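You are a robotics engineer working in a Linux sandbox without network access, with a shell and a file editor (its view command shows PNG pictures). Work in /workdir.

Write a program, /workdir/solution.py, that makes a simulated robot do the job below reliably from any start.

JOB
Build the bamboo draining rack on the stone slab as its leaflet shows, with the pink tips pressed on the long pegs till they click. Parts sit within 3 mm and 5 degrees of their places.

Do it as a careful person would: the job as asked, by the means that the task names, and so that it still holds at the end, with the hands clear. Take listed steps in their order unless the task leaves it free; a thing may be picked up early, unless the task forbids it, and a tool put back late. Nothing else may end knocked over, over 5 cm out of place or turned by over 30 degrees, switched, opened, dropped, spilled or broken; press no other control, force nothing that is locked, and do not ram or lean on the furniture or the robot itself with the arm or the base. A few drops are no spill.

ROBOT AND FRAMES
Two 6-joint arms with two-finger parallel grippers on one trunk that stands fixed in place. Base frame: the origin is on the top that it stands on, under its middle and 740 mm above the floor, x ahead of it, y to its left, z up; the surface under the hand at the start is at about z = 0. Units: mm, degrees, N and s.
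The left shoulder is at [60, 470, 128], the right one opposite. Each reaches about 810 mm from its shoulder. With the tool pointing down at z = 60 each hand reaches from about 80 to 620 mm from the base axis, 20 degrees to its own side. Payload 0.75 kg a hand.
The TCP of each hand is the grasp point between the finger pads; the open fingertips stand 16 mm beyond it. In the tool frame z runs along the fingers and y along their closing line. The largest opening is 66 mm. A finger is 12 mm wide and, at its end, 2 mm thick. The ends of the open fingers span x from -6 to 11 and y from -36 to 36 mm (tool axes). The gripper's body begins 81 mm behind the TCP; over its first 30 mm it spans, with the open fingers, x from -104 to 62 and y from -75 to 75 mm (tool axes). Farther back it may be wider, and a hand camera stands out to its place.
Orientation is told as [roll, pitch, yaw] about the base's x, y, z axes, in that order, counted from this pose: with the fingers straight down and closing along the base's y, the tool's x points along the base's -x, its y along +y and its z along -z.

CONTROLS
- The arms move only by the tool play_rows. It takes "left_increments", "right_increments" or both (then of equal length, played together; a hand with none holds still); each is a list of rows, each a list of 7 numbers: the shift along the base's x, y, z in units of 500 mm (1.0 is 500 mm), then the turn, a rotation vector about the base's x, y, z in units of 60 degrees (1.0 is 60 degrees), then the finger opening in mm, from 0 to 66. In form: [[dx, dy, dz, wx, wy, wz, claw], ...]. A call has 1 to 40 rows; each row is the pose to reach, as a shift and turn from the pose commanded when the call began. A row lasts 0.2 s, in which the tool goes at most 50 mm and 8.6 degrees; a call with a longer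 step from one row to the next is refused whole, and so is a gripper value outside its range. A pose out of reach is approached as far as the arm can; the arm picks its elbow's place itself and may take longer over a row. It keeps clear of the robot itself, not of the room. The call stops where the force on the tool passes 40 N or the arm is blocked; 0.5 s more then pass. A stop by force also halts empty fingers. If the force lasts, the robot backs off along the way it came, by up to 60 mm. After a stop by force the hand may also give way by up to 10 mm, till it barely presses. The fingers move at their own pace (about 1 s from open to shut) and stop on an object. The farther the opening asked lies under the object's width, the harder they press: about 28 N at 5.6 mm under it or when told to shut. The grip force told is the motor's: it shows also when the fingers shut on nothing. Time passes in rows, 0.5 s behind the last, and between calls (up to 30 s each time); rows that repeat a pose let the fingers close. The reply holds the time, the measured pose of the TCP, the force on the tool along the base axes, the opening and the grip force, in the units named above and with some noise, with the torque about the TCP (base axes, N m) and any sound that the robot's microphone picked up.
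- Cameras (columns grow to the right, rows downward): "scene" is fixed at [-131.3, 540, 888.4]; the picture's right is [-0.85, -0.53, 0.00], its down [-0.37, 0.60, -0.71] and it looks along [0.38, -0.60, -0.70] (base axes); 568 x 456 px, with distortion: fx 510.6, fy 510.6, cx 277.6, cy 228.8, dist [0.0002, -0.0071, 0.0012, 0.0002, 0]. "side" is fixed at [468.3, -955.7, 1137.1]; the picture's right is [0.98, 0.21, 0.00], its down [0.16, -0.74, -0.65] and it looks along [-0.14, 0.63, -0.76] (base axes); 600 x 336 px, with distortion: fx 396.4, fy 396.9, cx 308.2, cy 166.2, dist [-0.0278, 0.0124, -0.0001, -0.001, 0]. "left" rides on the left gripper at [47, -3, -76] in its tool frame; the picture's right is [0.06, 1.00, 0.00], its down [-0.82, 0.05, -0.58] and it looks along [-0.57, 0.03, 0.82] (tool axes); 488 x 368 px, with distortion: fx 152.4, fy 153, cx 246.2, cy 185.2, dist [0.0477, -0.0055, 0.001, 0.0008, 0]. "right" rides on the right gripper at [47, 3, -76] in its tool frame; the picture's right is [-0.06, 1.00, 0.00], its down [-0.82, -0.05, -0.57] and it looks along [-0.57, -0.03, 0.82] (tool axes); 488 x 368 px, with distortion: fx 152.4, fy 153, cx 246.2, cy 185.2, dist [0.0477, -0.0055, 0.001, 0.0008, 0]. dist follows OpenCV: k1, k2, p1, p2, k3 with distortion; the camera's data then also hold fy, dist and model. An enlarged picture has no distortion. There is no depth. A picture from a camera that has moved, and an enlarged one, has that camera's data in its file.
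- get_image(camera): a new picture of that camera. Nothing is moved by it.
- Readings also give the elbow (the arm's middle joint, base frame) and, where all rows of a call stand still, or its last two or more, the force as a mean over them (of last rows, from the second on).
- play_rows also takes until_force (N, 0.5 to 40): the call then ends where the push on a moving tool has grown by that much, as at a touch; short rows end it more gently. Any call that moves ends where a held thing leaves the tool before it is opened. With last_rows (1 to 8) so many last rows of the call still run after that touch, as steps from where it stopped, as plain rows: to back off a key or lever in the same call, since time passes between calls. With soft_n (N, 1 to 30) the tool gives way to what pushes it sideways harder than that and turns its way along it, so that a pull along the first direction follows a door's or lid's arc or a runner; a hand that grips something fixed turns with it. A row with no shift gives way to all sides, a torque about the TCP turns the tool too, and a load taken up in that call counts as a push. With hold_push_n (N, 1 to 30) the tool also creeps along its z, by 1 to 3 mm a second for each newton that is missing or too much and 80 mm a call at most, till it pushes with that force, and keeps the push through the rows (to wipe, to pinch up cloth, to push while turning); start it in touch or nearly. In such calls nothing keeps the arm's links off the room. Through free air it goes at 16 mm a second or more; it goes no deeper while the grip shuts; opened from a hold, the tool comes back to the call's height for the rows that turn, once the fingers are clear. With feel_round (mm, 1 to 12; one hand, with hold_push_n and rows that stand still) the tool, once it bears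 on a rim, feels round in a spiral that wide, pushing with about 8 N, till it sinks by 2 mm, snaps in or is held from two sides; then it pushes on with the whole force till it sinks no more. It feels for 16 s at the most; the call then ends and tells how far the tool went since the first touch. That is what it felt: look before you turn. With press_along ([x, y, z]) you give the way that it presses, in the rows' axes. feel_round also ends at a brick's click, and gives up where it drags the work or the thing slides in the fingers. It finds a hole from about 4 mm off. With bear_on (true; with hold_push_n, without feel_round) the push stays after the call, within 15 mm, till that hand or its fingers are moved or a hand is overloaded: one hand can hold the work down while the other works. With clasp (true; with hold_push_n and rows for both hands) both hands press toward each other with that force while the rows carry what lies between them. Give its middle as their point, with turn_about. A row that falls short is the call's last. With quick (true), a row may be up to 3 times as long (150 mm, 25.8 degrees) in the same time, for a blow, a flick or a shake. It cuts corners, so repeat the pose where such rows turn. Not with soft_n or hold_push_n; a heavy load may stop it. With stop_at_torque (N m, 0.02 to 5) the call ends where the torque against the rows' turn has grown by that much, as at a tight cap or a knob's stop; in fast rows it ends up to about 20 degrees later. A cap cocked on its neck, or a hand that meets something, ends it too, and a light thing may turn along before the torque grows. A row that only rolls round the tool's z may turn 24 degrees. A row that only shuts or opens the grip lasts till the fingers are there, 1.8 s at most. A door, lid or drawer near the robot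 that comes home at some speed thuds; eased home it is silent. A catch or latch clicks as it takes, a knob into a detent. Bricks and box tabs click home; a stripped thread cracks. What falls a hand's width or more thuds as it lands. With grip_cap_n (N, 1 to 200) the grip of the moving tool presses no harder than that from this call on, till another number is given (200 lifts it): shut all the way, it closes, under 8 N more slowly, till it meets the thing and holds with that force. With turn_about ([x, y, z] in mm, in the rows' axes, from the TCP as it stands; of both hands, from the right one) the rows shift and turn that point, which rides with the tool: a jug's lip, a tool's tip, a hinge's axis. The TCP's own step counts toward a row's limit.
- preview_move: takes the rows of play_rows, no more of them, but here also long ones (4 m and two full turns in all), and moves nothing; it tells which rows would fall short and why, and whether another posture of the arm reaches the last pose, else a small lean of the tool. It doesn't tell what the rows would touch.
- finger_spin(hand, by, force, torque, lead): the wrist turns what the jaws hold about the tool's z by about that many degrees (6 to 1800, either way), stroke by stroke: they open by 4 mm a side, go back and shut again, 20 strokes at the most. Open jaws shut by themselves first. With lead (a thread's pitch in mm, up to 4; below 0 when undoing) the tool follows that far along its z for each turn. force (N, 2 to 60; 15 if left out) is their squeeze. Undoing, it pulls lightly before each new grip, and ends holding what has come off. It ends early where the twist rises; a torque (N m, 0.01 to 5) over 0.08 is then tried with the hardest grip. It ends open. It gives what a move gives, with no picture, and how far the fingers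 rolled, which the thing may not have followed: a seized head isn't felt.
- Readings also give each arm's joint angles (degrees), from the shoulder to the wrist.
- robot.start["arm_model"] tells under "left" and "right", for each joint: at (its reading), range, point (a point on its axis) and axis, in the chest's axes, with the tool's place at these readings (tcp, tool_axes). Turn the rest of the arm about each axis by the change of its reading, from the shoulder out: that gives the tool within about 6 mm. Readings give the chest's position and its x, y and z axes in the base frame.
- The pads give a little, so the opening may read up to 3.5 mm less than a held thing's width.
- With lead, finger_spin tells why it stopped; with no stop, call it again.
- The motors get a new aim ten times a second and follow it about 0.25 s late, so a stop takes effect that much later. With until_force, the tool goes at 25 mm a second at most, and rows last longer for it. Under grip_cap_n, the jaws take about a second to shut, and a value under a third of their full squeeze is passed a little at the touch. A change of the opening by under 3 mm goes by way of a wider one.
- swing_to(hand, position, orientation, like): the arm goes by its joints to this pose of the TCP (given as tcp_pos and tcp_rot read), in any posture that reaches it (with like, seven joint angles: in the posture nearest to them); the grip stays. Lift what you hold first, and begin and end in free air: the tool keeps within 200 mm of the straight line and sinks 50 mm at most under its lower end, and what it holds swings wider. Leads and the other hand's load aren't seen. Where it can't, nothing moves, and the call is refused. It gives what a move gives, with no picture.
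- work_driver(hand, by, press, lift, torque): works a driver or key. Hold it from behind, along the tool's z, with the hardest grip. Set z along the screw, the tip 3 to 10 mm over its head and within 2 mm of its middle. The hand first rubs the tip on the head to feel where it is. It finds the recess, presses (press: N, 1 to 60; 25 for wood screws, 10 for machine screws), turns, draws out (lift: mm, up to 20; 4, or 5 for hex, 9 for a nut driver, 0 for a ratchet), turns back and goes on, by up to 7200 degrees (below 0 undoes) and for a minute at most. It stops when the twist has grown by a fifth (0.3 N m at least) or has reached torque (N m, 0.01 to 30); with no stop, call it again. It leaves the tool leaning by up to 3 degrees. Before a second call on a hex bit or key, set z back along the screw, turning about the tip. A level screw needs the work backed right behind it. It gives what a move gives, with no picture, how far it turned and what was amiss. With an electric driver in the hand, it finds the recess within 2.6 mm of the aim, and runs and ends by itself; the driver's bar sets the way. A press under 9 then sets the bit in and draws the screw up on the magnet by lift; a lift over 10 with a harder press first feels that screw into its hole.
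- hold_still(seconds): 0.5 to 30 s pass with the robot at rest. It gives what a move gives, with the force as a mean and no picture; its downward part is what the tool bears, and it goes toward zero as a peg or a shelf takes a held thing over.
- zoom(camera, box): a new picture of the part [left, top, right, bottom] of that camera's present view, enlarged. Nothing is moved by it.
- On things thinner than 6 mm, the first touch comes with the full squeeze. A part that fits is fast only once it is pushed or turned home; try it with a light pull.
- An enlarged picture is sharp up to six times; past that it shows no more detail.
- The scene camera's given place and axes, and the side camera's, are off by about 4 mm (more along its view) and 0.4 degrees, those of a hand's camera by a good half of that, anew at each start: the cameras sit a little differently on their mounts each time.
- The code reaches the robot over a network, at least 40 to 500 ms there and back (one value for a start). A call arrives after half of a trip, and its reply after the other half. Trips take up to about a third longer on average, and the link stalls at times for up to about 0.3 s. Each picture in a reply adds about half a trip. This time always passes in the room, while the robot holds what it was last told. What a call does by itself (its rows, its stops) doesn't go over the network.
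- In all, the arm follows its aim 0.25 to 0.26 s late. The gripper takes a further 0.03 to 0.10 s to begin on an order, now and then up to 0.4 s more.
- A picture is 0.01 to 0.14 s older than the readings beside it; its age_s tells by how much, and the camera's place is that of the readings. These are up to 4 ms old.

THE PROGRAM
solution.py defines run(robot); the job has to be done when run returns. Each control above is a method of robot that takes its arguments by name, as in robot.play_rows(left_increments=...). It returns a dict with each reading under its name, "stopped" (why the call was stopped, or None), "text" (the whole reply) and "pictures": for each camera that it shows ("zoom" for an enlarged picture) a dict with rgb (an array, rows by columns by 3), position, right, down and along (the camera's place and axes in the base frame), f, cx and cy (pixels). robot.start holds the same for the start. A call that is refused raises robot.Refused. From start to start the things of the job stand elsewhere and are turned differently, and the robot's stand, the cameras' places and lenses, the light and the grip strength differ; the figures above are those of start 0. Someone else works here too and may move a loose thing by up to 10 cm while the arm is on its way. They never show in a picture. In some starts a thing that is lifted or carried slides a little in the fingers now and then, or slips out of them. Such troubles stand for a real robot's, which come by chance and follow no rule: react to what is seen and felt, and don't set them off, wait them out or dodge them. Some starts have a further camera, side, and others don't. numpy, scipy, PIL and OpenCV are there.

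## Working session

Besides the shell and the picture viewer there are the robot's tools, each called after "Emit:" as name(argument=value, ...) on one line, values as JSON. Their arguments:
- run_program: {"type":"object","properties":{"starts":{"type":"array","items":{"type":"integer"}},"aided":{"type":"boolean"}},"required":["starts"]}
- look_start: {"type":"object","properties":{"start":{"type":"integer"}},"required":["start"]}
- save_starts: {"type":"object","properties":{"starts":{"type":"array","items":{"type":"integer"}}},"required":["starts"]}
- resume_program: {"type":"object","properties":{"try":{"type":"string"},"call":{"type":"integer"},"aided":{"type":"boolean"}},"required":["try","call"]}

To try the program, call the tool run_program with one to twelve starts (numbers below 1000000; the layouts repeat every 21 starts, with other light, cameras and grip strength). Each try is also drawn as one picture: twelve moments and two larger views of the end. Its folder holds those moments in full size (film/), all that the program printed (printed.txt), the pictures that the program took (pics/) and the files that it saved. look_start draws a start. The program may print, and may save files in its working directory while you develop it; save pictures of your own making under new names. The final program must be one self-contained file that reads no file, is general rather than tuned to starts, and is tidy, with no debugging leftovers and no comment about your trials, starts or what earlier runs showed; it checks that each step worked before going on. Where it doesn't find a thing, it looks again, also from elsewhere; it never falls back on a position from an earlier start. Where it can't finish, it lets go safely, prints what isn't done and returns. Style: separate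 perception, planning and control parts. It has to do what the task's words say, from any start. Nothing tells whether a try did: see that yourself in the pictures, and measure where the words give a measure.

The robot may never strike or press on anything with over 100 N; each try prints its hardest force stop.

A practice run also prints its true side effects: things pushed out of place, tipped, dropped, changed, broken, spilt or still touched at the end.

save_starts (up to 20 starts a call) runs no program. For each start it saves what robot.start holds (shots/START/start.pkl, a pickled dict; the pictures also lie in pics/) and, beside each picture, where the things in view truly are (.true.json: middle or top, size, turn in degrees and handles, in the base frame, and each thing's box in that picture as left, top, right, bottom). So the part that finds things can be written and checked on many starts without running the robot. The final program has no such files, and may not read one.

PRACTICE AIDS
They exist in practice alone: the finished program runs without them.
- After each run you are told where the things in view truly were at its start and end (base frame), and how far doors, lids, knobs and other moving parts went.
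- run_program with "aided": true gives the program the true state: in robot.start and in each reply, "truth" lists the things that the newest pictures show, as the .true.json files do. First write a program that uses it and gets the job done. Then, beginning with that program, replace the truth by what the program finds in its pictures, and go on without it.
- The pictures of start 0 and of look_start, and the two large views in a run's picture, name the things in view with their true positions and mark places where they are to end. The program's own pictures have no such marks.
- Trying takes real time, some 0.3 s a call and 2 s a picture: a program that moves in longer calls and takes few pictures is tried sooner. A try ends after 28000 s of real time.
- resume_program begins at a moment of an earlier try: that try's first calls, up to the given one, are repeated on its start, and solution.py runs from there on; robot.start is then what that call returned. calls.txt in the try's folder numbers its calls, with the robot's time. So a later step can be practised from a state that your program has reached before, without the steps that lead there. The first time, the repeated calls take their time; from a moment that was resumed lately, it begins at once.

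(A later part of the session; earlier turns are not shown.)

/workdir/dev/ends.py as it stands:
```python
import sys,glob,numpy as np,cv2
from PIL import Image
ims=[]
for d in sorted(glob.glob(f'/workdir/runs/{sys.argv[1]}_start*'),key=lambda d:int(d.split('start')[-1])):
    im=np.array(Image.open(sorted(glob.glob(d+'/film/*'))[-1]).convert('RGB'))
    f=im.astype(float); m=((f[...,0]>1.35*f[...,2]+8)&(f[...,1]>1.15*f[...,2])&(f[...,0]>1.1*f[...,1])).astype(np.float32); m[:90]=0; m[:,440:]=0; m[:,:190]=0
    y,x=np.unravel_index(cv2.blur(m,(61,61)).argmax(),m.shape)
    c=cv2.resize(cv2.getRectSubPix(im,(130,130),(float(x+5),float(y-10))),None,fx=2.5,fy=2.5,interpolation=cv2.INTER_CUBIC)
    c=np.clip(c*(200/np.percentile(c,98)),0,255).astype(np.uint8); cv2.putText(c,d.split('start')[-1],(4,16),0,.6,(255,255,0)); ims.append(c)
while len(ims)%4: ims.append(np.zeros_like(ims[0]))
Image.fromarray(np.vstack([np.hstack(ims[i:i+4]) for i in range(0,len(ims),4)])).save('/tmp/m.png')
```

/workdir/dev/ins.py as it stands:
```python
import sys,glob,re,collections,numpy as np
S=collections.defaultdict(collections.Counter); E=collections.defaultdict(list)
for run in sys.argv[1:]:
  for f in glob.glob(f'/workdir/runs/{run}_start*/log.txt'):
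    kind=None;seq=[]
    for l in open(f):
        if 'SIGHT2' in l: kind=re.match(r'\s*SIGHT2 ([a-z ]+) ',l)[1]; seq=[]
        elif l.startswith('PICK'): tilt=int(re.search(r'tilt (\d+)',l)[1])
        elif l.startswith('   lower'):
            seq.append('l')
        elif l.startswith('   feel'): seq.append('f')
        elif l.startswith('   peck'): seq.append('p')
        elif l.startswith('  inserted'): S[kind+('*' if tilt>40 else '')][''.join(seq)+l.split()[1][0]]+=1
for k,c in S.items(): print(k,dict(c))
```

```bash
cd /workdir && wc -l src/* && ls runs | tail -5 && ls runs/034
```

```text
    89 src/00_math.py
   240 src/10_shapes.py
   169 src/20_edges.py
    72 src/30_chain.py
   259 src/40_belief.py
   159 src/50_eyes.py
   264 src/55_find.py
   118 src/56_search.py
   152 src/57_scene.py
    52 src/58_seats.py
    91 src/60_room.py
   282 src/65_grasps.py
   175 src/70_arm.py
   485 src/80_job.py
  2607 total
034_start68
034_start69
034_start70
034_start72
034_start73ls: cannot access 'runs/034': No such file or directory
```

```bash
cd /workdir && cat src/80_job.py
```

```text
# ======================================================================== control: the job

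SURVEY = {"right": ((5, 250, -5), (45, 250, -5), (85, 230, -5), (70, 430, 10), (52, 460, 12), (28, 460, 12), (5, 430, 5),
                    (10, 260, 0)),
          "left": ((20, 430, 10), (38, 460, 12), (60, 450, 10), (85, 300, 0), (55, 300, 0))}
SURVEY_HEIGHT = 290.0
PECKS = ((0, 0), (2.5, 0), (-2.5, 0), (0, 2.5), (0, -2.5))
PATIENCE, LOOKS = 12, 11


class Stuck(Exception):
    """The job can't be finished."""


def root_of(thing):
    return root_of(thing.parent) if isinstance(thing.parent, Thing) else thing


def corners_of(thing):
    return carry(thing.pose(), box_points(thing.shape.low, thing.shape.high, 1e3))


class Builder:
    """Does the leaflet's steps."""

    def __init__(self, robot):
        self.belief = Belief()
        self.arms = [Arm(robot, self.belief, side) for side in ("right", "left")]
        self.eyes = [Eye(robot, self.belief, name) for name in ("scene", "side") if name in robot.start["pictures"]]
        self.scene = Scene(self.belief, [arm.chain.shoulder for arm in self.arms])
        self.planner = Planner(self.arms, self.scene)
        self.busy, self.seats = self.arms[1], {}

    # ---- moving

    def engage(self, arm):
        """Makes an arm the busy one, with the other out of its way."""
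        if self.busy not in (None, arm):
            self.park(self.busy)
        self.busy = arm

    def travel(self, arm, goal):
        self.engage(arm)
        arm.follow(route(arm, self.planner.terrain(arm.held), moving_points(arm), attainable(arm.chain, goal)))

    def visit(self, arm, tool):
        """Takes a hand's camera to a place from which to look, or as near to it as the arm gets."""
        arm.grip = arm.grip if arm.held else WIDE_OPEN
        try:
            self.travel(arm, tool)
        except Trouble as trouble:
            self.planner.shun(arm, tool, 10)
            self.recover(trouble)

    def park(self, arm):
        self.visit(arm, view_pose(arm, 15, 260, 0, 280))
        self.busy = None

    @staticmethod
    def align(arm, goal, keys, tolerance):
        """Glides to a tool pose till the given points, in tool axes, lie within the tolerance of their aims."""
        for attempt in range(4):
            arm.glide(goal)
            miss = np.linalg.norm((carry(arm.tool(), keys) - carry(goal, keys)) * (1, 1, 0.5), axis=1).max()
            if miss < tolerance + 0.3 * attempt:
                return
            arm.correct()
        if miss > 3.5:
            raise Trouble(f"the {arm.side} arm doesn't get to its aim")

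    # ---- looking round

    def tour(self, swing=0):
        """Takes both hand cameras round over the table, calibrating them on the way; returns their views."""
        views = []
        for arm in self.arms:
            for bearing, radius, tilt in SURVEY[arm.side]:
                self.visit(arm, view_pose(arm, bearing + swing, radius, tilt, SURVEY_HEIGHT))
                if radius > 450:
                    arm.glide(arm.tool())
                if radius <= 300 and not arm.held:
                    arm.eye.calibrate()
                views.append(self.scene.view(arm.eye))
                self.scene.discover(LARGE, views[-1:])
        return views

    def inspect(self, frame):
        """An enlarged view of a spot from close by."""
        arm, tool = self.planner.vantage(frame[:3, 3], 200)
        if self.busy is not arm or np.linalg.norm(arm.tool()[:3, 3] - tool[:3, 3]) > 60:
            self.visit(arm, tool)
        return [self.scene.close_view(self.scene.view(arm.eye), frame[:3, 3] + 50 * UP, 45)]

    def survey(self):
        """Finds the parts and what else stands on the table; looks again from elsewhere while any are missing."""
        views = self.tour()
        self.scene.review(views)
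        views += [self.scene.view(eye, eye.wide) for eye in self.eyes]
        for swing in (-9, 9, None):
            self.scene.strangers = carve(views, self.belief.things)
            self.scene.discover(SMALL, views, self.inspect)
            if swing is None or not self.scene.missing(COUNTS):
                break
            views = self.tour(swing) + views[:13]
            self.scene.discover(LARGE, views)
        self.scene.strangers = carve(views, self.belief.things)

    def confirm(self, arm, thing):
        """Whether a thing is seen where it is believed to be, or at another of the places that it may have kept."""
        before = self.belief.snapshot()
        for haunt in [None] + thing.haunts:
            if haunt:
                self.scene.lay(thing, haunt.base, haunt.frame, 2, 1)
            if self.scene.look(arm.eye, corners_of(thing)).get(thing, 0) > 0.55:
                return True
            self.belief.restore(before)
        return False

    def seek(self, thing):
        """Looks for a thing that isn't where it was: nearby from several places, then all over the table."""
        spot, views, search = thing.middle() * (1, 1, 0), [], Search(self.scene, thing)
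        region = WORKTOP & (np.linalg.norm(GRID - spot[:2], axis=-1) < 200)
        for attempt in range(LOOKS):
            if attempt == LOOKS // 2:
                views, search, region = self.tour(), Search(self.scene, thing), WORKTOP
            else:
                arm, tool = self.planner.vantage(spot, 220 + 25 * (attempt % 3), [view.camera()[:3, 3] for view in views[-4:]])
                self.visit(arm, tool)
                views.append(self.scene.view(arm.eye))
                if attempt < 3 and self.confirm(arm, thing):
                    return
            if not thing.awkward and self.scene.locate(thing, find(thing.kind, views, region),
                                                    self.inspect if thing.kind in SMALL else lambda frame: views):
                return
            frames = search.frames(views, region) if thing.kind in HOLDS else []
            if frames and attempt != LOOKS // 2:
                views.append(self.scene.close_view(views[-1], frames[0][:3, 3], min(thing.shape.size.max() / 2 + 12, 70)))
            if frames:
                spot = frames[0][:3, 3] * (1, 1, 0)
            if attempt > 1 and any(self.scene.adopt(thing, lookalikes(thing.kind, frame), views, True) for frame in frames[:2]):
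                thing.awkward = True
                return
        raise Stuck(f"a {thing.kind} can't be found")

    def examine(self, peg):
        """Looks closely which end of a fallen long peg is the thin one."""
        arm, tool = self.planner.vantage(peg.middle(), 200)
        self.visit(arm, tool)
        view = self.scene.close_view(self.scene.view(arm.eye), peg.middle(), 70)
        lead = spigot_lead(view, peg.pose())
        peg.doubtful = abs(lead) < 5 and not peg.doubtful
        if lead < 0:
            self.scene.suppose(peg, peg.pose() @ pose(UP * LONG_PEG, turn((np.pi, 0, 0))))
        arm.eye.observe(view.picture, [peg])

    @staticmethod
    def miss(thing):
        thing.astray = True
        return Trouble(f"the {thing.kind} isn't where it was")

    # ---- taking a part

    def pick(self, arm, thing, grasp):
        root, width, above = root_of(thing), girth(thing.shape, grasp), overhang(thing.shape, thing.pose(), grasp)
        span = width + 2 * abs(carry(inverse(grasp), thing.shape.middle)[1])
        self.planner.shun(arm, thing.pose() @ grasp, 3)
        arm.grip = opening_for(self.planner.terrain(thing), thing.pose() @ grasp, span)
        self.travel(arm, raised(thing.pose() @ grasp, above + HOVER))
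        self.belief.loosen(root, *sliding(root, 1.2, 0.5))
        wide = self.scene.look(arm.eye)
        close = self.scene.look(arm.eye, around(pose(thing.top()), 45))
        if close.get(thing, 0) < FAINT or wide.get(thing, 1) < FAINT / 2:
            raise self.miss(thing if wide.get(root, 0) > 0.5 else root)
        if arm.grip - span < 14:
            self.align(arm, raised(thing.pose() @ grasp, above + 4), FINGERTIP[None], 1.0)
        self.align(arm, thing.pose() @ grasp, FINGERTIP[None], 1.3)
        stood, opening = thing.pose(), arm.grip
        arm.set_grip(0)
        if not -4 < arm.width() - width < 2:
            arm.set_grip(opening)
            raise self.miss(root)
        self.take(arm, thing, stood)
        if root is not thing:
            arm.relax()
            arm.glide(raised(arm.tool(), PULL), 2.5, settle=False)
            self.belief.loosen(root, *sliding(root, 2.5, 1))

    def take(self, arm, thing, stood):
        """Hands a part over to the arm in the filter; the pads have centred it and squared it up."""
        thing.haunts = [Seat(thing.kind, thing.parent, thing.value, 0 if thing.parent is None else PULL - 6)]
        held = squared(thing.shape, inverse(arm.tool()) @ stood, np.array([0, 1, 0]))
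        held[1, 3] -= carry(held, thing.shape.middle)[1]
        self.belief.put(thing, arm.hand, held, spread((1.0, 0.35, 1.0), (0.5, 1.2, 0.5)), arm.tool())
        arm.held = thing

    # ---- setting a part down

    def sight_held(self, arm, points, slides):
        """Looks at the held part, which may have slid along the pads; returns its support and that of all in view.

        Of the slides to allow for, a longer one is taken only if it fits the pictures clearly better.
        """
        thing, eye = arm.held, arm.eye
        pictures = [eye.shot(), eye.shot(eye.box_round(points, 3))]
        before, best = self.belief.snapshot(), (-1, None, None)
        for slide in slides:
            self.belief.restore(before)
            self.belief.loosen(thing, spread((slide, 0.1, slide), (0.2, 1.3 * slide, 0.2)), arm.tool())
            supports = [eye.observe(picture, self.belief.things) for picture in pictures]
            mark = np.mean([support[thing] for support in supports if thing in support] or [0])
            if mark > best[0] + 0.18:
                best = (mark, supports[0], self.belief.snapshot())
            if best[0] > 0.75:
                break
        self.belief.restore(best[2])
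        return best[:2]

    def approach(self, arm, seat):
        """Looks at the held part and at its seat from above everything, then takes it down to just over the seat."""
        thing, grasped = arm.held, arm.held.value
        self.travel(arm, self.planner.showing(arm, seat.way(thing)(seat.depth + 18)))
        points = carry(thing.pose(), outline_points(thing.shape))
        seen = carry(inverse(arm.eye.node.pose()), points)
        far_end = pose(points[np.argmin(seen[:, 1] / np.linalg.norm(seen, axis=1))])
        mark, support = self.sight_held(arm, around(far_end, 35), (2, 6, 15))
        if mark < FAINT:
            raise Trouble(f"the {thing.kind} can't be made out in the hand")
        if np.linalg.norm(to_twist(inverse(grasped) @ thing.value) / spread(8, 5)) > 1:
            raise Trouble(f"the {thing.kind} has slid in the fingers")
        if seat.base:
            self.check_base(root_of(seat.base), support, 1)
        self.travel(arm, seat.way(thing)(seat.depth + 18))

    def check_base(self, root, support, unseen):
        if np.median([support[member] for member in self.scene.family(root) if member in support] or [unseen]) < FAINT:
            raise self.miss(root)

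    def release(self, arm, parent, sigma):
        thing = arm.held
        arm.relax()
        where, grasp, arm.held = thing.pose(), inverse(thing.value), None
        self.belief.put(thing, parent, where if parent is None else inverse(parent.pose()) @ where, sigma)
        arm.set_grip(opening_for(self.planner.terrain(thing), arm.tool(), girth(thing.shape, grasp)))
        arm.follow(rise(arm, arm.tool(), arm.tool()[2, 3] + overhang(thing.shape, where, grasp) + HOVER))

    def set_down(self, arm, seat):
        thing = arm.held
        self.lower(arm, seat.way(thing), 18, -1, 2)
        self.release(arm, None, spread(1, 1))
        rest = flat(0, 0, 0, yaw_of(thing.pose() @ inverse(seat.pose()))) @ seat.pose()
        self.scene.lay(thing, None, flat(*(thing.middle() - carry(rest, thing.shape.middle))[:2]) @ rest, 2.5, 1)
        self.scene.look(arm.eye)

    @staticmethod
    def lower(arm, way, start, end, push):
        """Goes down through the given heights with the friction shaken out, and bears on the part at the end."""
        heights = np.r_[np.linspace(start, end, int((start - end) / 2) + 4), [end] * 5]
        pushes = np.clip(np.arange(len(heights)) - len(heights) + 7, 0, 4) / 4 * push
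        bearing = arm.bearing(arm.held.pose()[:3, 3], -UP)
        joints = np.array([arm.joints_for(way(height)) for height in heights]) + pushes[:, None] * bearing
        arm.play(joints + shaking(np.r_[np.full(len(heights) - 3, 1.8), 1.2, 0.7, 0]))

    @staticmethod
    def feel_round(arm, way, height, radius):
        """Circles outward under a light push, so that the part finds its opening."""
        shares = np.r_[np.linspace(0.25, 1, 26), 0.7, 0.4, 0, 0]
        circle = [pose((share * radius * np.cos(i * 0.6), share * radius * np.sin(i * 0.6), 0)) @ way(height)
                  for i, share in enumerate(shares)]
        bearing = arm.bearing(arm.held.pose()[:3, 3], -2 * UP)
        arm.play(np.array([arm.joints_for(tool) for tool in circle]) + bearing + shaking(1.8 * np.ceil(shares)))

    def line_up(self, arm, seat):
        """Looks closely at the held part and its seat together, and brings the one just over the other."""
        thing, root, way = arm.held, root_of(seat.base), seat.way(arm.held)
        mouth = around(raised(seat.pose(), seat.depth), 45)
        self.belief.loosen(root, *sliding(root, 0.8, 0.25))
        if seat.base is not root:
            self.belief.loosen(seat.base, spread((0.2, 0.2, 0.1), (0.6, 0.6, 0)))
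        self.check_base(root, self.sight_held(arm, mouth, (0.5, 5))[1], 0)
        arm.glide(way(seat.depth + 4))
        self.scene.look(arm.eye, mouth)
        self.align(arm, way(seat.depth + 2.5), carry(thing.value, seat.keys), 1.2)

    def insert(self, arm, seat):
        """Feels the held part home, trying round about if it stays on the rim; False if it doesn't get there."""
        def left():
            return seat.miss(arm.held)[1]

        entry, arm.clicked = seat.depth - 4, False
        for aside in PECKS:
            way = seat.way(arm.held, aside)
            self.lower(arm, way, seat.depth + (5 if any(aside) else 2.5), entry, 0)
            if left() > entry + 2:
                self.feel_round(arm, way, entry, 3.0)
            if left() <= entry + 2 or arm.clicked:
                break
        else:
            return False
        self.lower(arm, way, entry, 0, 3)
        if seat.kind == "tip":
            return self.press(arm, way)
        if left() > 1.5:
            self.feel_round(arm, way, 0, 2.0)
        return left() < max(2.5, seat.depth - 10)

    @staticmethod
    def press(arm, way):
        """Pushes harder and harder along the peg till the tip clicks."""
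        bearing = arm.bearing(arm.held.pose()[:3, 3], -UP)
        for force in (6, 9, 12, 16, 20):
            if not arm.clicked:
                arm.play(arm.joints_for(way(0)) + force * bearing + shaking([1.2, 1.2, 0.8, 0.5, 0]))
        return arm.clicked

    def check_seated(self, arm, thing, seat):
        """Looks whether a part that was let go has settled in its seat."""
        above = seat.miss(thing)[1]
        if above > 2.5:
            self.belief.put(thing, seat.base, raised(seat.frame, above / 2), spread((1.2, 1.2, above / 2), (1.2, 1.2, 0)))
        support = self.scene.look(arm.eye, around(pose(thing.top()), 60))
        beside, above = seat.miss(thing)
        if arm.clicked:
            return
        if support.get(thing, 1) < FAINT / 2:
            thing.haunts = [seat]
            raise self.miss(thing)
        if beside > (3.5 if seat.keys.any() else 6) or above > (3 if seat.keys.any() else 4):
            raise Trouble(f"the {thing.kind} doesn't sit right")

    def put_down(self, arm, seat):
        """Brings the held part to a seat or to a place on the table and leaves it there."""
        thing = arm.held
        self.approach(arm, seat)
        if seat.base is None:
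            return self.set_down(arm, seat)
        thing.haunts = thing.haunts[:1] + [seat]
        self.line_up(arm, seat)
        if not self.insert(arm, seat):
            raise Trouble(f"the {thing.kind} doesn't go in")
        self.release(arm, seat.base, spread(1.2, (0.4, 1.2, 0.8) if seat.keys.any() else (1.2, 1.2, 0)))
        self.check_seated(arm, thing, seat)

    def fix(self, thing, seat, spin):
        """Notes a part as sitting in a seat."""
        lean = 0.8 if thing.kind.endswith("peg") else 0.05
        self.belief.put(thing, seat.base, seat.spun(spin).frame, spread((0.3, 0.3, 0.1), (lean, lean, 0.1)))
        thing.built, seat.part = root_of(thing).kind == "slab", thing

    def place(self, move):
        seat = move.seat.spun(move.spin)
        self.planner.shun(move.arm, seat.pose() @ inverse(move.thing.value), 1.5)
        self.put_down(move.arm, seat)
        if seat.base:
            self.fix(move.thing, move.seat, move.spin)

    # ---- the steps

    def recover(self, trouble):
        """Takes the strain out of the busy arm and notes a part that has left its fingers."""
        print(f"setback: {trouble}")
        arm = self.busy
        if arm is None:
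            return
        if arm.lost_hold():
            thing, where, arm.held = arm.held, arm.held.pose(), None
            thing.astray = thing.awkward = True
            self.scene.lay(thing, None, flat(*carry(where, thing.shape.middle)[:2], 0, yaw_of(where)), 1, 1)
        elif arm.reply["stopped"]:
            self.planner.shun(arm, arm.tool_at(arm.aim), 20)
        with suppress(Trouble):
            arm.anchor(arm.linkage.q)

    def find_strays(self, seats):
        """Seeks the things that aren't where they were; a part that turns up in an empty seat counts as built."""
        for thing in [thing for thing in self.belief.things if thing.astray]:
            self.seek(thing)
            thing.astray, thing.haunts = False, []
            for seat in seats:
                spin = yaw_of(inverse(seat.pose()) @ thing.pose())
                spin = np.pi * round(spin / np.pi) if seat.keys.any() else spin
                if thing.kind == seat.kind != "tip" and thing.parent is seat.base and max(seat.spun(spin).miss(thing)) < 2.5:
                    self.fix(thing, seat, spin)

    def transfer(self, things, seats):
        """Takes one of the things to one of the seats, or to a place on the way; False if no arm can."""
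        for _ in range(12):
            move = self.planner.next_move(things, seats)
            if move.cost >= RISKY:
                break
            arm, thing = move.arm, move.thing
            self.engage(arm)
            grasp = move.grasp if arm.held else self.planner.pick_grasp(move)
            ends = [move.seat.spun(move.spin).pose() @ move.grasp] + ([] if arm.held else [thing.pose() @ grasp])
            barred = [tool for tool in ends if not arm.reaches(tool)]
            if not barred:
                if not arm.held:
                    self.pick(arm, thing, grasp)
                self.place(move)
                return True
            self.planner.shun(arm, barred[0], FAR)
        return False

    def make_room(self, spot):
        """Moves the peg that stands nearest to a spot to a farther hole of its holder."""
        def distance(item):
            return np.linalg.norm(item.pose()[:2, 3] - spot[:2])

        for holder in self.scene.of_kind("holder"):
            pegs = [peg for peg in self.scene.family(holder)[1:] if distance(peg) < 130]
            if pegs:
                peg = min(pegs, key=distance)
                holes = [hole for hole in empty_holes(peg.kind, holder, self.scene) if distance(hole) > distance(peg) + 50]
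                if holes:
                    self.transfer([peg], holes)

    def advance(self, kind, seats):
        """Seats one more part of a kind, or brings one within reach."""
        things = [arm.held for arm in self.arms if arm.held] or self.scene.loose(kind)
        if not things:
            raise Stuck(f"a {kind} is missing")
        for thing in things:
            if kind == "long peg" and thing.awkward and thing.parent is None:
                self.examine(thing)
        if things[0].kind == kind and self.transfer(things, seats):
            return
        self.put_back()
        if things[0].awkward:
            self.make_room(things[0].middle())
        for thing in things:
            thing.awkward = True
        raise Trouble(f"no arm can bring a {kind} to its place")

    def put_back(self):
        """Returns what the hands hold to where it was taken from."""
        for arm in self.arms:
            if arm.held:
                self.put_down(arm, arm.held.haunts[0])

    def step(self, kind):
        """Fills the seats of one kind, for as long as the setbacks are few."""
        seats = self.seats.setdefault(kind, seats_for(kind, self.scene))
        for _ in range(2 * len(seats) + PATIENCE):
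            empty = [seat for seat in seats if seat.part is None]
            if not empty:
                return
            try:
                if any(thing.astray for thing in self.belief.things):
                    self.find_strays(empty)
                else:
                    self.advance(kind, empty)
            except Trouble as trouble:
                self.recover(trouble)
        raise Stuck(f"too many setbacks with a {kind}")

    def build(self):
        if self.scene.missing(["slab"]):
            raise Stuck("the slab can't be found")
        for kind in STEPS:
            self.step(kind)

    def finish(self):
        """Leaves nothing in the hands and takes them clear of the rack."""
        for task in (self.put_back, self.put_back, lambda: self.busy and self.park(self.busy)):
            try:
                task()
            except Trouble as trouble:
                self.recover(trouble)

    def undone(self):
        """The number of parts of each kind that aren't in their places."""
        left = {kind: count - sum(thing.built for thing in self.scene.of_kind(kind)) for kind, count in STEPS.items()}
        return {kind: count for kind, count in left.items() if count}


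def run(robot):
    builder = Builder(robot)
    try:
        builder.survey()
        builder.build()
    except (Trouble, Stuck) as reason:
        builder.recover(f"{reason}; giving up")
    builder.finish()
    undone = builder.undone()
    print("not in place: " + ", ".join(f"{count} x {kind}" for kind, count in undone.items()) if undone else "the rack is built")
```

```bash
cd /workdir && cat dev/drops.sh; dev/drops.sh 034 2>&1 | cut -c1-170 | head -150
```

```text
#!/bin/bash
for d in /workdir/runs/$1_start*; do echo "-- ${d##*_}"; grep -a '^DROP\|^##\|FOUND\|^STUCK' $d/log.txt | grep -av 'slipped out' | sed 's/ \[(.*//; s/setback: //; s/## //; s/ t[0-9]* / /; s/the //g; s/\[ */[/g; s/  */ /g; s/\.[0-9][0-9]* / /g' | cut -c1-${2:-60} | tr '\n' '|' | cut -c1-${3:-900}; echo; done
-- start63
DROP plate c253 [382 90 61.15]| FOUND [422 118 7. ] [-0. -0. 1.]|DROP tip c454 [93 -205 172.07]| FOUND [108 -358 8 ] [-1. 0. 0.] []|c544 right arm was stopped: stopped in

-- start64
DROP rail c112 [381 -142 270.93]| FOUND [454 -140 11. ] [-0. 1. -0.]|c273 left arm was stopped: stopped in row 9 (left hand): hel| FOUND [341 155 10. ] [0. -1. 0.]|DROP l

-- start65
DROP rail c91 [414 -116 58.18]| FOUND [476 -135 12. ] [-0. 0. 1.]|DROP long peg c422 [277 -324 129.93]| FOUND [203 -335 23.99] [-0 0. -0.35]|DROP tip c592 [339 -373 170.3

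-- start66
c193 bar isn't where it was| FOUND [326 82 10. ] [-0. -0. 1.]|DROP long peg c356 [357 -199 126.31]| FOUND [383 -201 6. ] [-1. 0. -0.]|DROP short peg c624 [345 -397 116.49

-- start67
DROP cup c656 [374 -347 120.59]| FOUND [388 -430 52 ] [0. -0. 1.] []|

-- start68
DROP long peg c304 [242 -360 207.31]| FOUND [305 -377 31.89] [-1. 0. -0.]|c334 long peg isn't where it was| FOUND [300 -94 45.93] [-1. 0. 0.01]|c431 long peg isn't where 

-- start69
DROP bar c156 [243 -79 90.17]| FOUND [192 -67 10. ] [-0. 0. 1.]|DROP long peg c444 [408 -127 132.77]| FOUND [421 -122 6. ] [-1. 0. -0.]|DROP tip c547 [149 -117 101.54]| F

-- start70
c90 rail has slid in fingers|c145 bar isn't where it was| FOUND [139 -67 10. ] [-0. -0. 1.]|c214 bar isn't where it was| FOUND [350 131 10. ] [0. 0. 1.]|DROP long peg c39

-- start72
DROP tip c436 [401 -144 170.89]| FOUND [439 -216 8 ] [-1. 0. 0.] []|DROP short peg c597 [39 -136 107.45]| FOUND [139 -129 41.96] [-0 0. 0.61]|c708 no arm can bring a shor

-- start73
DROP long peg c363 [214 -31 144.47]| FOUND [147 -46 6. ] [-1. -0. 0.]|DROP tip c457 [156 -113 171.91]| FOUND [227 -241 24.12] [-1. -0. -0.03] []|c548 tip isn't where it w
```

```bash
cd /workdir && cat src/65_grasps.py
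```

```text
# ======================================================================== planning: grasps

# How an upright part is held: fingertip height over its foot, offsets along it, tilts about the closing line (degrees),
# and how many turns leave it looking the same; then the places along its length at which a fallen one is held.
Hold = namedtuple("Hold", "height offsets tilts symmetry stations")
HOLDS = {"rail": Hold(5, (18,), (0, 15, -15), 1, (18, -22, 55, -68, 120, -112, 145, -150)),
         "bar": Hold(5, (0, 16, -16, 32, -32), (0, 15, 30, -15), 2, (0, 28, -28, 67, -67)),
         "plate": Hold(3.5, (0,), (0, 15, 30, -15), 2, (0, 25, -25, 55, -55)),
         "long peg": Hold(92, (0,), (0, 12, 24, 34), 24, (65, 95, 40, 109, 10)),
         "short peg": Hold(54, (0,), (0, 12, 24, 34), 24, (45, 68, 25, 7)),
         "tip": Hold(4, (0,), (0, 9, 18, 27, 36, -12, -22, -32, -40), 24, (8,)),
         "cup": Hold(78, (0,), (0, 12, 24, 34), 24, (60, 85, 30))}
FINGERTIP = np.array([FINGERTIP_X, 0, FINGERTIP_Z])
ASIDES = (10, -10, 19, -19)
NUDGES = [flat(0, 0, height, spin * DEG) for height in (0, 4) for spin in (0, -5, 5)]
EASY, RISKY, FAR = 9.0, 45.0, 1e3
HOVER, PULL = 25.0, 26.0

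# A way to move a part: the arm, the tool's pose in the part's frame, the seat and the part's spin in it.
Move = namedtuple("Move", "cost arm thing grasp seat spin")


def leaning(tilt):
    """The tool's rotation when tilted from straight down about its closing line, by degrees."""
    return turn((0, -tilt * DEG, 0)) @ TOOL_DOWN


@cache
def upright_styles(kind):
    """Tool poses in the frame of a part that stands on its foot, each with a dislike."""
    hold = HOLDS[kind]
    return [(pose((offset, 0, hold.height), leaning(tilt)) @ pose(-FINGERTIP), abs(offset) / 25 + (tilt / 26) ** 2 + 0.6 * (tilt < 0))
            for offset in hold.offsets for tilt in hold.tilts]


@cache
def fallen_styles(kind):
    """Tool poses from all sides in the frame of a part, where it clears the gripper's body, each with a dislike."""
    shape, styles = SHAPES[kind], []
    rolls = (0, 90, 270) if kind in ("rail", "bar") else (0,)
    for (rank, station), tilt, roll in itertools.product(enumerate(HOLDS[kind].stations), range(-170, 181, 10), rolls):
        centre = (0, 0, station) if shape.round else (station, 0, shape.middle[2])
        grasp = pose(centre, turn((roll * DEG, 0, 0)) @ leaning(tilt)) @ pose(UP * shape.size.min() / 4 - FINGERTIP)
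        if np.all(np.any(np.abs(carry(grasp, BODY_POINTS) - shape.middle) > shape.size / 2 + 5, 1)):
            styles.append((grasp, 2 + 1.5 * rank + (tilt / 60) ** 2 + 2 * (tilt < 0)))
    return styles


def tipped(shape):
    """The pose in which a round part lies on the table, and any other stands on its end."""
    return pose(UP * shape.size[0] / 2, turn((0, 90 * DEG, 0))) @ pose(-shape.middle)


def girth(shape, grasp):
    """A part's width between the pads."""
    return shape.size[np.argmax(np.abs(grasp[:3, 1]))]


def overhang(shape, frame, grasp):
    """How far a part at a pose rises above the fingertips that hold it."""
    return carry(frame, outline_points(shape))[:, 2].max() - carry(frame @ grasp, FINGERTIP)[2]


def opening_for(terrain, tool, width):
    """The widest of a few openings round a width for which the fingers have room."""
    openings = np.minimum(width + np.array([20, 15, 10]), WIDE_OPEN)
    room = [np.count_nonzero(terrain.depths(carry(tool, gripper_points(opening)))[:2] < 1) for opening in openings]
    return float(openings[np.argmax(room)])


def view_pose(arm, bearing, radius, tilt, height):
    """A tool pose by its bearing toward the middle of the table (degrees), its radius from the shoulder and its tilt."""
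    swung = flat(*arm.chain.shoulder[:2], height, -np.sign(arm.chain.shoulder[1]) * bearing * DEG)
    return swung @ pose((radius, 0, 0), leaning(tilt))


@cache
def outline_points(shape):
    """Points round a part, in its own frame."""
    return box_points(shape.low, shape.high, 12)


def moving_points(arm):
    """Points round the gripper and what it holds, in tool axes."""
    load = [carry(arm.held.value, outline_points(arm.held.shape))] if arm.held else []
    return np.vstack([gripper_points(arm.grip if arm.held is None else arm.width())] + load)


def awkwardness(chain, tool):
    """Nought for an easy posture, FAR for one that the arm can't hold steadily."""
    if tool[2, 2] > -0.4 or abs(tool[2, 1]) > 0.6:
        return FAR
    stretch, wrist = chain.stretch(tool), tool[:3, 3] - chain.hand * tool[:3, 2] - chain.shoulder
    if stretch > 0.965 or np.hypot(*wrist[:2]) < 120:
        return FAR
    q = chain.joints(tool)
    if chain.margin(q) < 4 * DEG or q[4] < 18 * DEG or abs(q[3]) > 100 * DEG:
        return FAR
    near = intrusion(chain, raised(tool, PULL / 2), PULL / 2) if stretch < 0.7 else -np.inf
    return ((max(0, stretch - 0.88) / 0.045) ** 2 + max(0, 1 - chain.margin(q) / (20 * DEG)) + 0.4 * abs(q[3]) + 0.1 * abs(q[5])
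            + 20 * tool[2, 1] ** 2 + (max(0, near + 6) / 6) ** 2 + FAR * (near > 8))


class Grasps:
    """The ways in which an arm may hold a part: tool poses in its frame, by style and by spin about its axis."""

    def __init__(self, arm, thing):
        self.arm, self.thing, count = arm, thing, max(HOLDS[thing.kind].symmetry, 2)
        self.spins = np.arange(count) * 2 * np.pi / count
        styles = upright_styles(thing.kind) * thing.upright() + fallen_styles(thing.kind) * (thing.awkward or not thing.upright())
        if arm.held is thing:
            styles = [(inverse(thing.value), 0)]
        self.dislikes = np.array([dislike for _, dislike in styles])
        self.poses = [[flat(0, 0, 0, spin) @ grasp for spin in self.spins] for grasp, _ in styles]

    def least(self, costs):
        return np.min(costs + self.dislikes[:, None])

    def join(self, first, last, goal):
        """The cheapest move from the cost tables of its two ends."""
        total = first[:, :, None] + last[:, None, :] + self.dislikes[:, None, None]
        if HOLDS[self.thing.kind].symmetry == 1:
            total = total + FAR * (1 - np.eye(len(self.spins)))
        style, start, end = np.unravel_index(np.argmin(total), total.shape)
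        return Move(total[style, start, end], self.arm, self.thing, self.poses[style][start], goal, self.spins[end] - self.spins[start])


class Planner:
    """Chooses arms, grasps and resting places."""

    def __init__(self, arms, scene):
        self.arms, self.scene, self.shunned = arms, scene, []
        self.fixtures = [column(0, 0, 54, 0, 70), column(0, 0, 24, 0, 300)]
        for arm in arms:
            x, y, _ = arm.chain.shoulder
            self.fixtures += [column(x, y, 108, 0, 14), column(x, y, 68, 0, 85), column(x, y, 54, 0, 165)]

    def terrain(self, without=None):
        things = [thing for thing in self.scene.belief.things if thing is not without]
        solids = self.fixtures + [solid for thing in things for solid in solids_of(thing)]
        return Terrain(solids, self.scene.clutter())

    def shun(self, arm, tool, penalty):
        """Makes a tool pose that didn't work out, and those like it, dearer."""
        self.shunned.append((arm, tool, penalty))

    def penalty(self, arm, tool):
        return sum(penalty for other, failed, penalty in self.shunned
                   if other is arm and np.linalg.norm((tool - failed)[:3, 3]) < 12 and np.abs(tool - failed)[:3, :3].max() < 0.23)

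    def cost(self, arm, terrain, thing, frame, grasp, aside=0):
        """The cost of a grasp of a part at a pose, with the jaws' middle that far aside of the part's."""
        tool = frame @ grasp @ pose((0, aside, 0))
        cost = awkwardness(arm.chain, tool) + abs(aside) / 8
        if cost >= FAR:
            return FAR
        gripper = gripper_points(min(girth(thing.shape, grasp) + 2 * abs(aside) + 10, WIDE_OPEN))
        points = carry(tool, gripper)
        if np.linalg.norm(frame[:2, 3] - arm.chain.shoulder[:2]) < 165:
            points = np.vstack([points, carry(attainable(arm.chain, tool, 2 * PULL), gripper)])
        lift = terrain.lift(np.vstack([points, carry(frame, outline_points(thing.shape))]))
        short = max(arm.chain.stretch(raised(tool, max(lift, overhang(thing.shape, frame, grasp) + HOVER))) - 0.96, 0)
        return cost + terrain.crowding(points) + (short / 0.015) ** 2 + self.penalty(arm, tool)

    def entry(self, arm, terrain, thing, grasp):
        """The cost of taking a grasp, and the tool's pose for it: a loose tip slides to the middle as the jaws shut."""
        best = (self.cost(arm, terrain, thing, thing.pose(), grasp), grasp)
        if thing.kind == "tip" and best[0] > 2:
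            nudges = NUDGES if thing.awkward and best[0] < FAR else NUDGES[:1]
            for nudge, aside in itertools.product(nudges, ASIDES):
                cost = self.cost(arm, terrain, thing, thing.pose(), nudge @ grasp, aside)
                best = min(best, (cost, nudge @ grasp @ flat(0, aside)), key=lambda option: option[0])
        return best

    def costs(self, grasps, terrain, frame):
        """The cost of each grasp of a part at a pose."""
        return np.array([[self.cost(grasps.arm, terrain, grasps.thing, frame, grasp) for grasp in row] for row in grasps.poses])

    def first_costs(self, grasps, terrain):
        """The cost of taking each grasp where the part is now; in the hand, only the present one is to be had."""
        if grasps.arm.held is grasps.thing:
            return np.where(grasps.spins == 0, 0, FAR)[None]
        return np.array([[self.entry(grasps.arm, terrain, grasps.thing, grasp)[0] for grasp in row] for row in grasps.poses])

    def pick_grasp(self, move):
        """The tool's pose in the part's frame before the jaws shut."""
        return self.entry(move.arm, self.terrain(move.thing), move.thing, move.grasp)[1]

    def able(self, thing):
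        """The arms that may move a part."""
        return [arm for arm in self.arms if arm.held is thing] or self.arms

    def moves(self, things, seats):
        """For each seat, the best move there of each of the things by each arm, cheapest first."""
        found = [[] for _ in seats]
        starts = [self.terrain(thing) for thing in things]
        around = starts[0] if len(things) == 1 else self.terrain()
        for arm in self.able(things[0]):
            ends = [self.costs(Grasps(arm, things[0]), around, seat.pose()) for seat in seats]
            for thing, terrain in zip(things, starts):
                grasps = Grasps(arm, thing)
                first = self.first_costs(grasps, terrain)
                for options, seat, last in zip(found, seats, ends):
                    options.append(grasps.join(first, last, seat))
        return [sorted(options, key=lambda move: move.cost) for options in found]

    def rests(self, terrain, shape, rest, arms, spins):
        """Free poses on the table for a part that rests in a given way, those first that the arms reach best."""
        spots = np.mgrid[90:560:20, -440:441:20].reshape(2, -1).T
        distances = np.linalg.norm(spots[:, None] - [arm.chain.shoulder[:2] for arm in arms], axis=2)
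        for x, y in spots[np.argsort(np.abs(distances - 380).max(1))][:400]:
            for yaw in range(0, 360 // min(spins, 12), 30):
                frame = flat(x, y, 0, yaw * DEG) @ rest
                depths = terrain.depths(carry(frame, outline_points(shape)))
                if depths[-2] < 1:
                    yield frame, 1.5 * (depths[-1] > 1)

    def detour(self, thing, seat, rest):
        """The best move to a free place on the table, to rest there in a given way, at the cost of going on to the seat as well."""
        terrain, resting = self.terrain(thing), Thing(thing.kind, rest)
        givers = [(grasps, self.first_costs(grasps, terrain)) for grasps in (Grasps(arm, thing) for arm in self.able(thing))]
        takers = [(grasps, self.costs(grasps, terrain, seat.pose())) for grasps in (Grasps(arm, resting) for arm in self.arms)]
        pairs = [(giver.least(first) + taker.least(last), giver, first, taker, last) for giver, first in givers for taker, last in takers]
        best, spins = Move(FAR, *[None] * 5), HOLDS[thing.kind].symmetry if resting.upright() else 1
        for least, giver, first, taker, last in sorted(pairs, key=lambda pair: pair[0]):
            if least + EASY > min(best.cost, RISKY + EASY):
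                break
            for frame, cramped in itertools.islice(self.rests(terrain, thing.shape, rest, (giver.arm, taker.arm), spins), 30):
                move = giver.join(first, self.costs(giver, terrain, frame), Seat(thing.kind, None, frame, 0))
                if move.cost < best.cost:
                    onward = taker.join(self.costs(taker, terrain, frame), last, seat)
                    best = min(best, move._replace(cost=move.cost + onward.cost + cramped), key=lambda option: option.cost)
        return best

    def next_move(self, things, seats):
        """The move to make next; a part that fell goes first, unless it is hemmed in."""
        groups = [[thing] for thing in things if thing.awkward] + [[thing for thing in things if not thing.awkward]]
        return min((self.best_move(group, seats) for group in groups if group), key=lambda move: move.cost - 20 * move.thing.awkward)

    def best_move(self, things, seats):
        """A move to the seat that has the fewest easy ones, or by way of the table if it has none."""
        options, awkward = self.moves(things, seats), things[0].awkward
        easy = [0 if awkward else sum(move.cost < EASY for move in moves) for moves in options]
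        index = min(range(len(seats)), key=lambda i: (easy[i] == 0, easy[i], -options[i][0].cost * (1 if easy[i] else -1)))
        move = options[index][0]._replace(cost=options[index][0].cost + 25 * things[0].doubtful)
        if move.cost < EASY:
            return move
        rests = [np.eye(4)] * (not move.thing.kind.endswith("peg")) + [tipped(move.thing.shape)] * awkward
        detours = [self.detour(thing, seats[index], rest) for thing in things for rest in rests]
        return min([move] + detours, key=lambda option: option.cost + 5 * (option is not move))

    def vantage(self, spot, height, used=()):
        """An arm and a tool pose from which its camera sees a spot well, if possible not from a place used before."""
        best = (np.inf, None, None)
        for arm in [arm for arm in self.arms if arm.held] or self.arms:
            bearing, points, terrain = np.arctan2(*(spot - arm.chain.shoulder)[1::-1]), moving_points(arm), self.terrain(arm.held)
            for swing, tilt, ahead in itertools.product((0, 45, -45, 90, -90, 140, -140), (0, 14, 28), (0, 70, 150)):
                tool = flat(*spot[:2], height, bearing + swing * DEG) @ pose((-ahead, 0, 0), leaning(tilt))
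                camera = tool @ arm.eye.node.value
                seen = carry(inverse(camera), spot)
                sight = spot + (0, 0, 25) + np.linspace(0.1, 0.9, 17)[:, None] * (camera[:3, 3] - spot)
                cost = (0.3 * awkwardness(arm.chain, tool) + max(terrain.lift(carry(tool, points)), 0) / 10 + ahead / 150
                        + 6 * abs(seen[1] / seen[2] + 0.4) + 3 * (terrain.depths(sight)[0] > 0) + abs(swing) / 200
                        + sum(3 * (np.linalg.norm(camera[:3, 3] - other) < 90) for other in used) + self.penalty(arm, tool))
                best = min(best, (cost, arm, tool), key=lambda option: option[0])
        return best[1:]

    def showing(self, arm, tool):
        """A pose above everything near the given one, where the held part is seen against something unlike it."""
        thing, terrain, points = arm.held, self.terrain(arm.held), moving_points(arm)
        others = [(other.shape, other.pose()) for other in self.scene.belief.things if other is not thing]
        corners = carry(thing.value, box_points(thing.shape.low - 3, thing.shape.high + 3, 1e3))
        options = []
        for shift in itertools.product((0, 35, -35, 70, -70), repeat=2):
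            spot = flat(*shift) @ tool
            spot = attainable(arm.chain, spot, max(terrain.lift(carry(spot, points)), 0))
            camera = (spot @ arm.eye.node.value)[:3, 3]
            behind = trace(others, camera, unit(carry(spot, corners) - camera))[2]
            options.append((np.sum(behind == thing.shape.material) + np.linalg.norm((spot - tool)[:3, 3]) / 70
                            + min(awkwardness(arm.chain, spot), 6) / 3, spot))
        return min(options, key=lambda option: option[0])[1]
```

```bash
cd /workdir && python3 dev/ins.py 034; python3 dev/ends.py 034
```

```text
rail {'lflT': 5, 'llT': 15}
bar {'llT': 36, 'lflfT': 3, 'llfT': 1}
plate {'llT': 10}
long peg {'lflfT': 3, 'lflT': 3, 'llT': 23, 'llfT': 1}
tip* {'lflflflflflT': 1, 'llT': 3, 'lflT': 1, 'lflflflflfF': 3}
tip {'lflT': 12, 'llT': 18}
short peg* {'llT': 5}
short peg {'lflT': 1, 'llT': 32, 'llfT': 3}
cup {'llT': 10}
long peg* {'llT': 5, 'llfT': 1}
```

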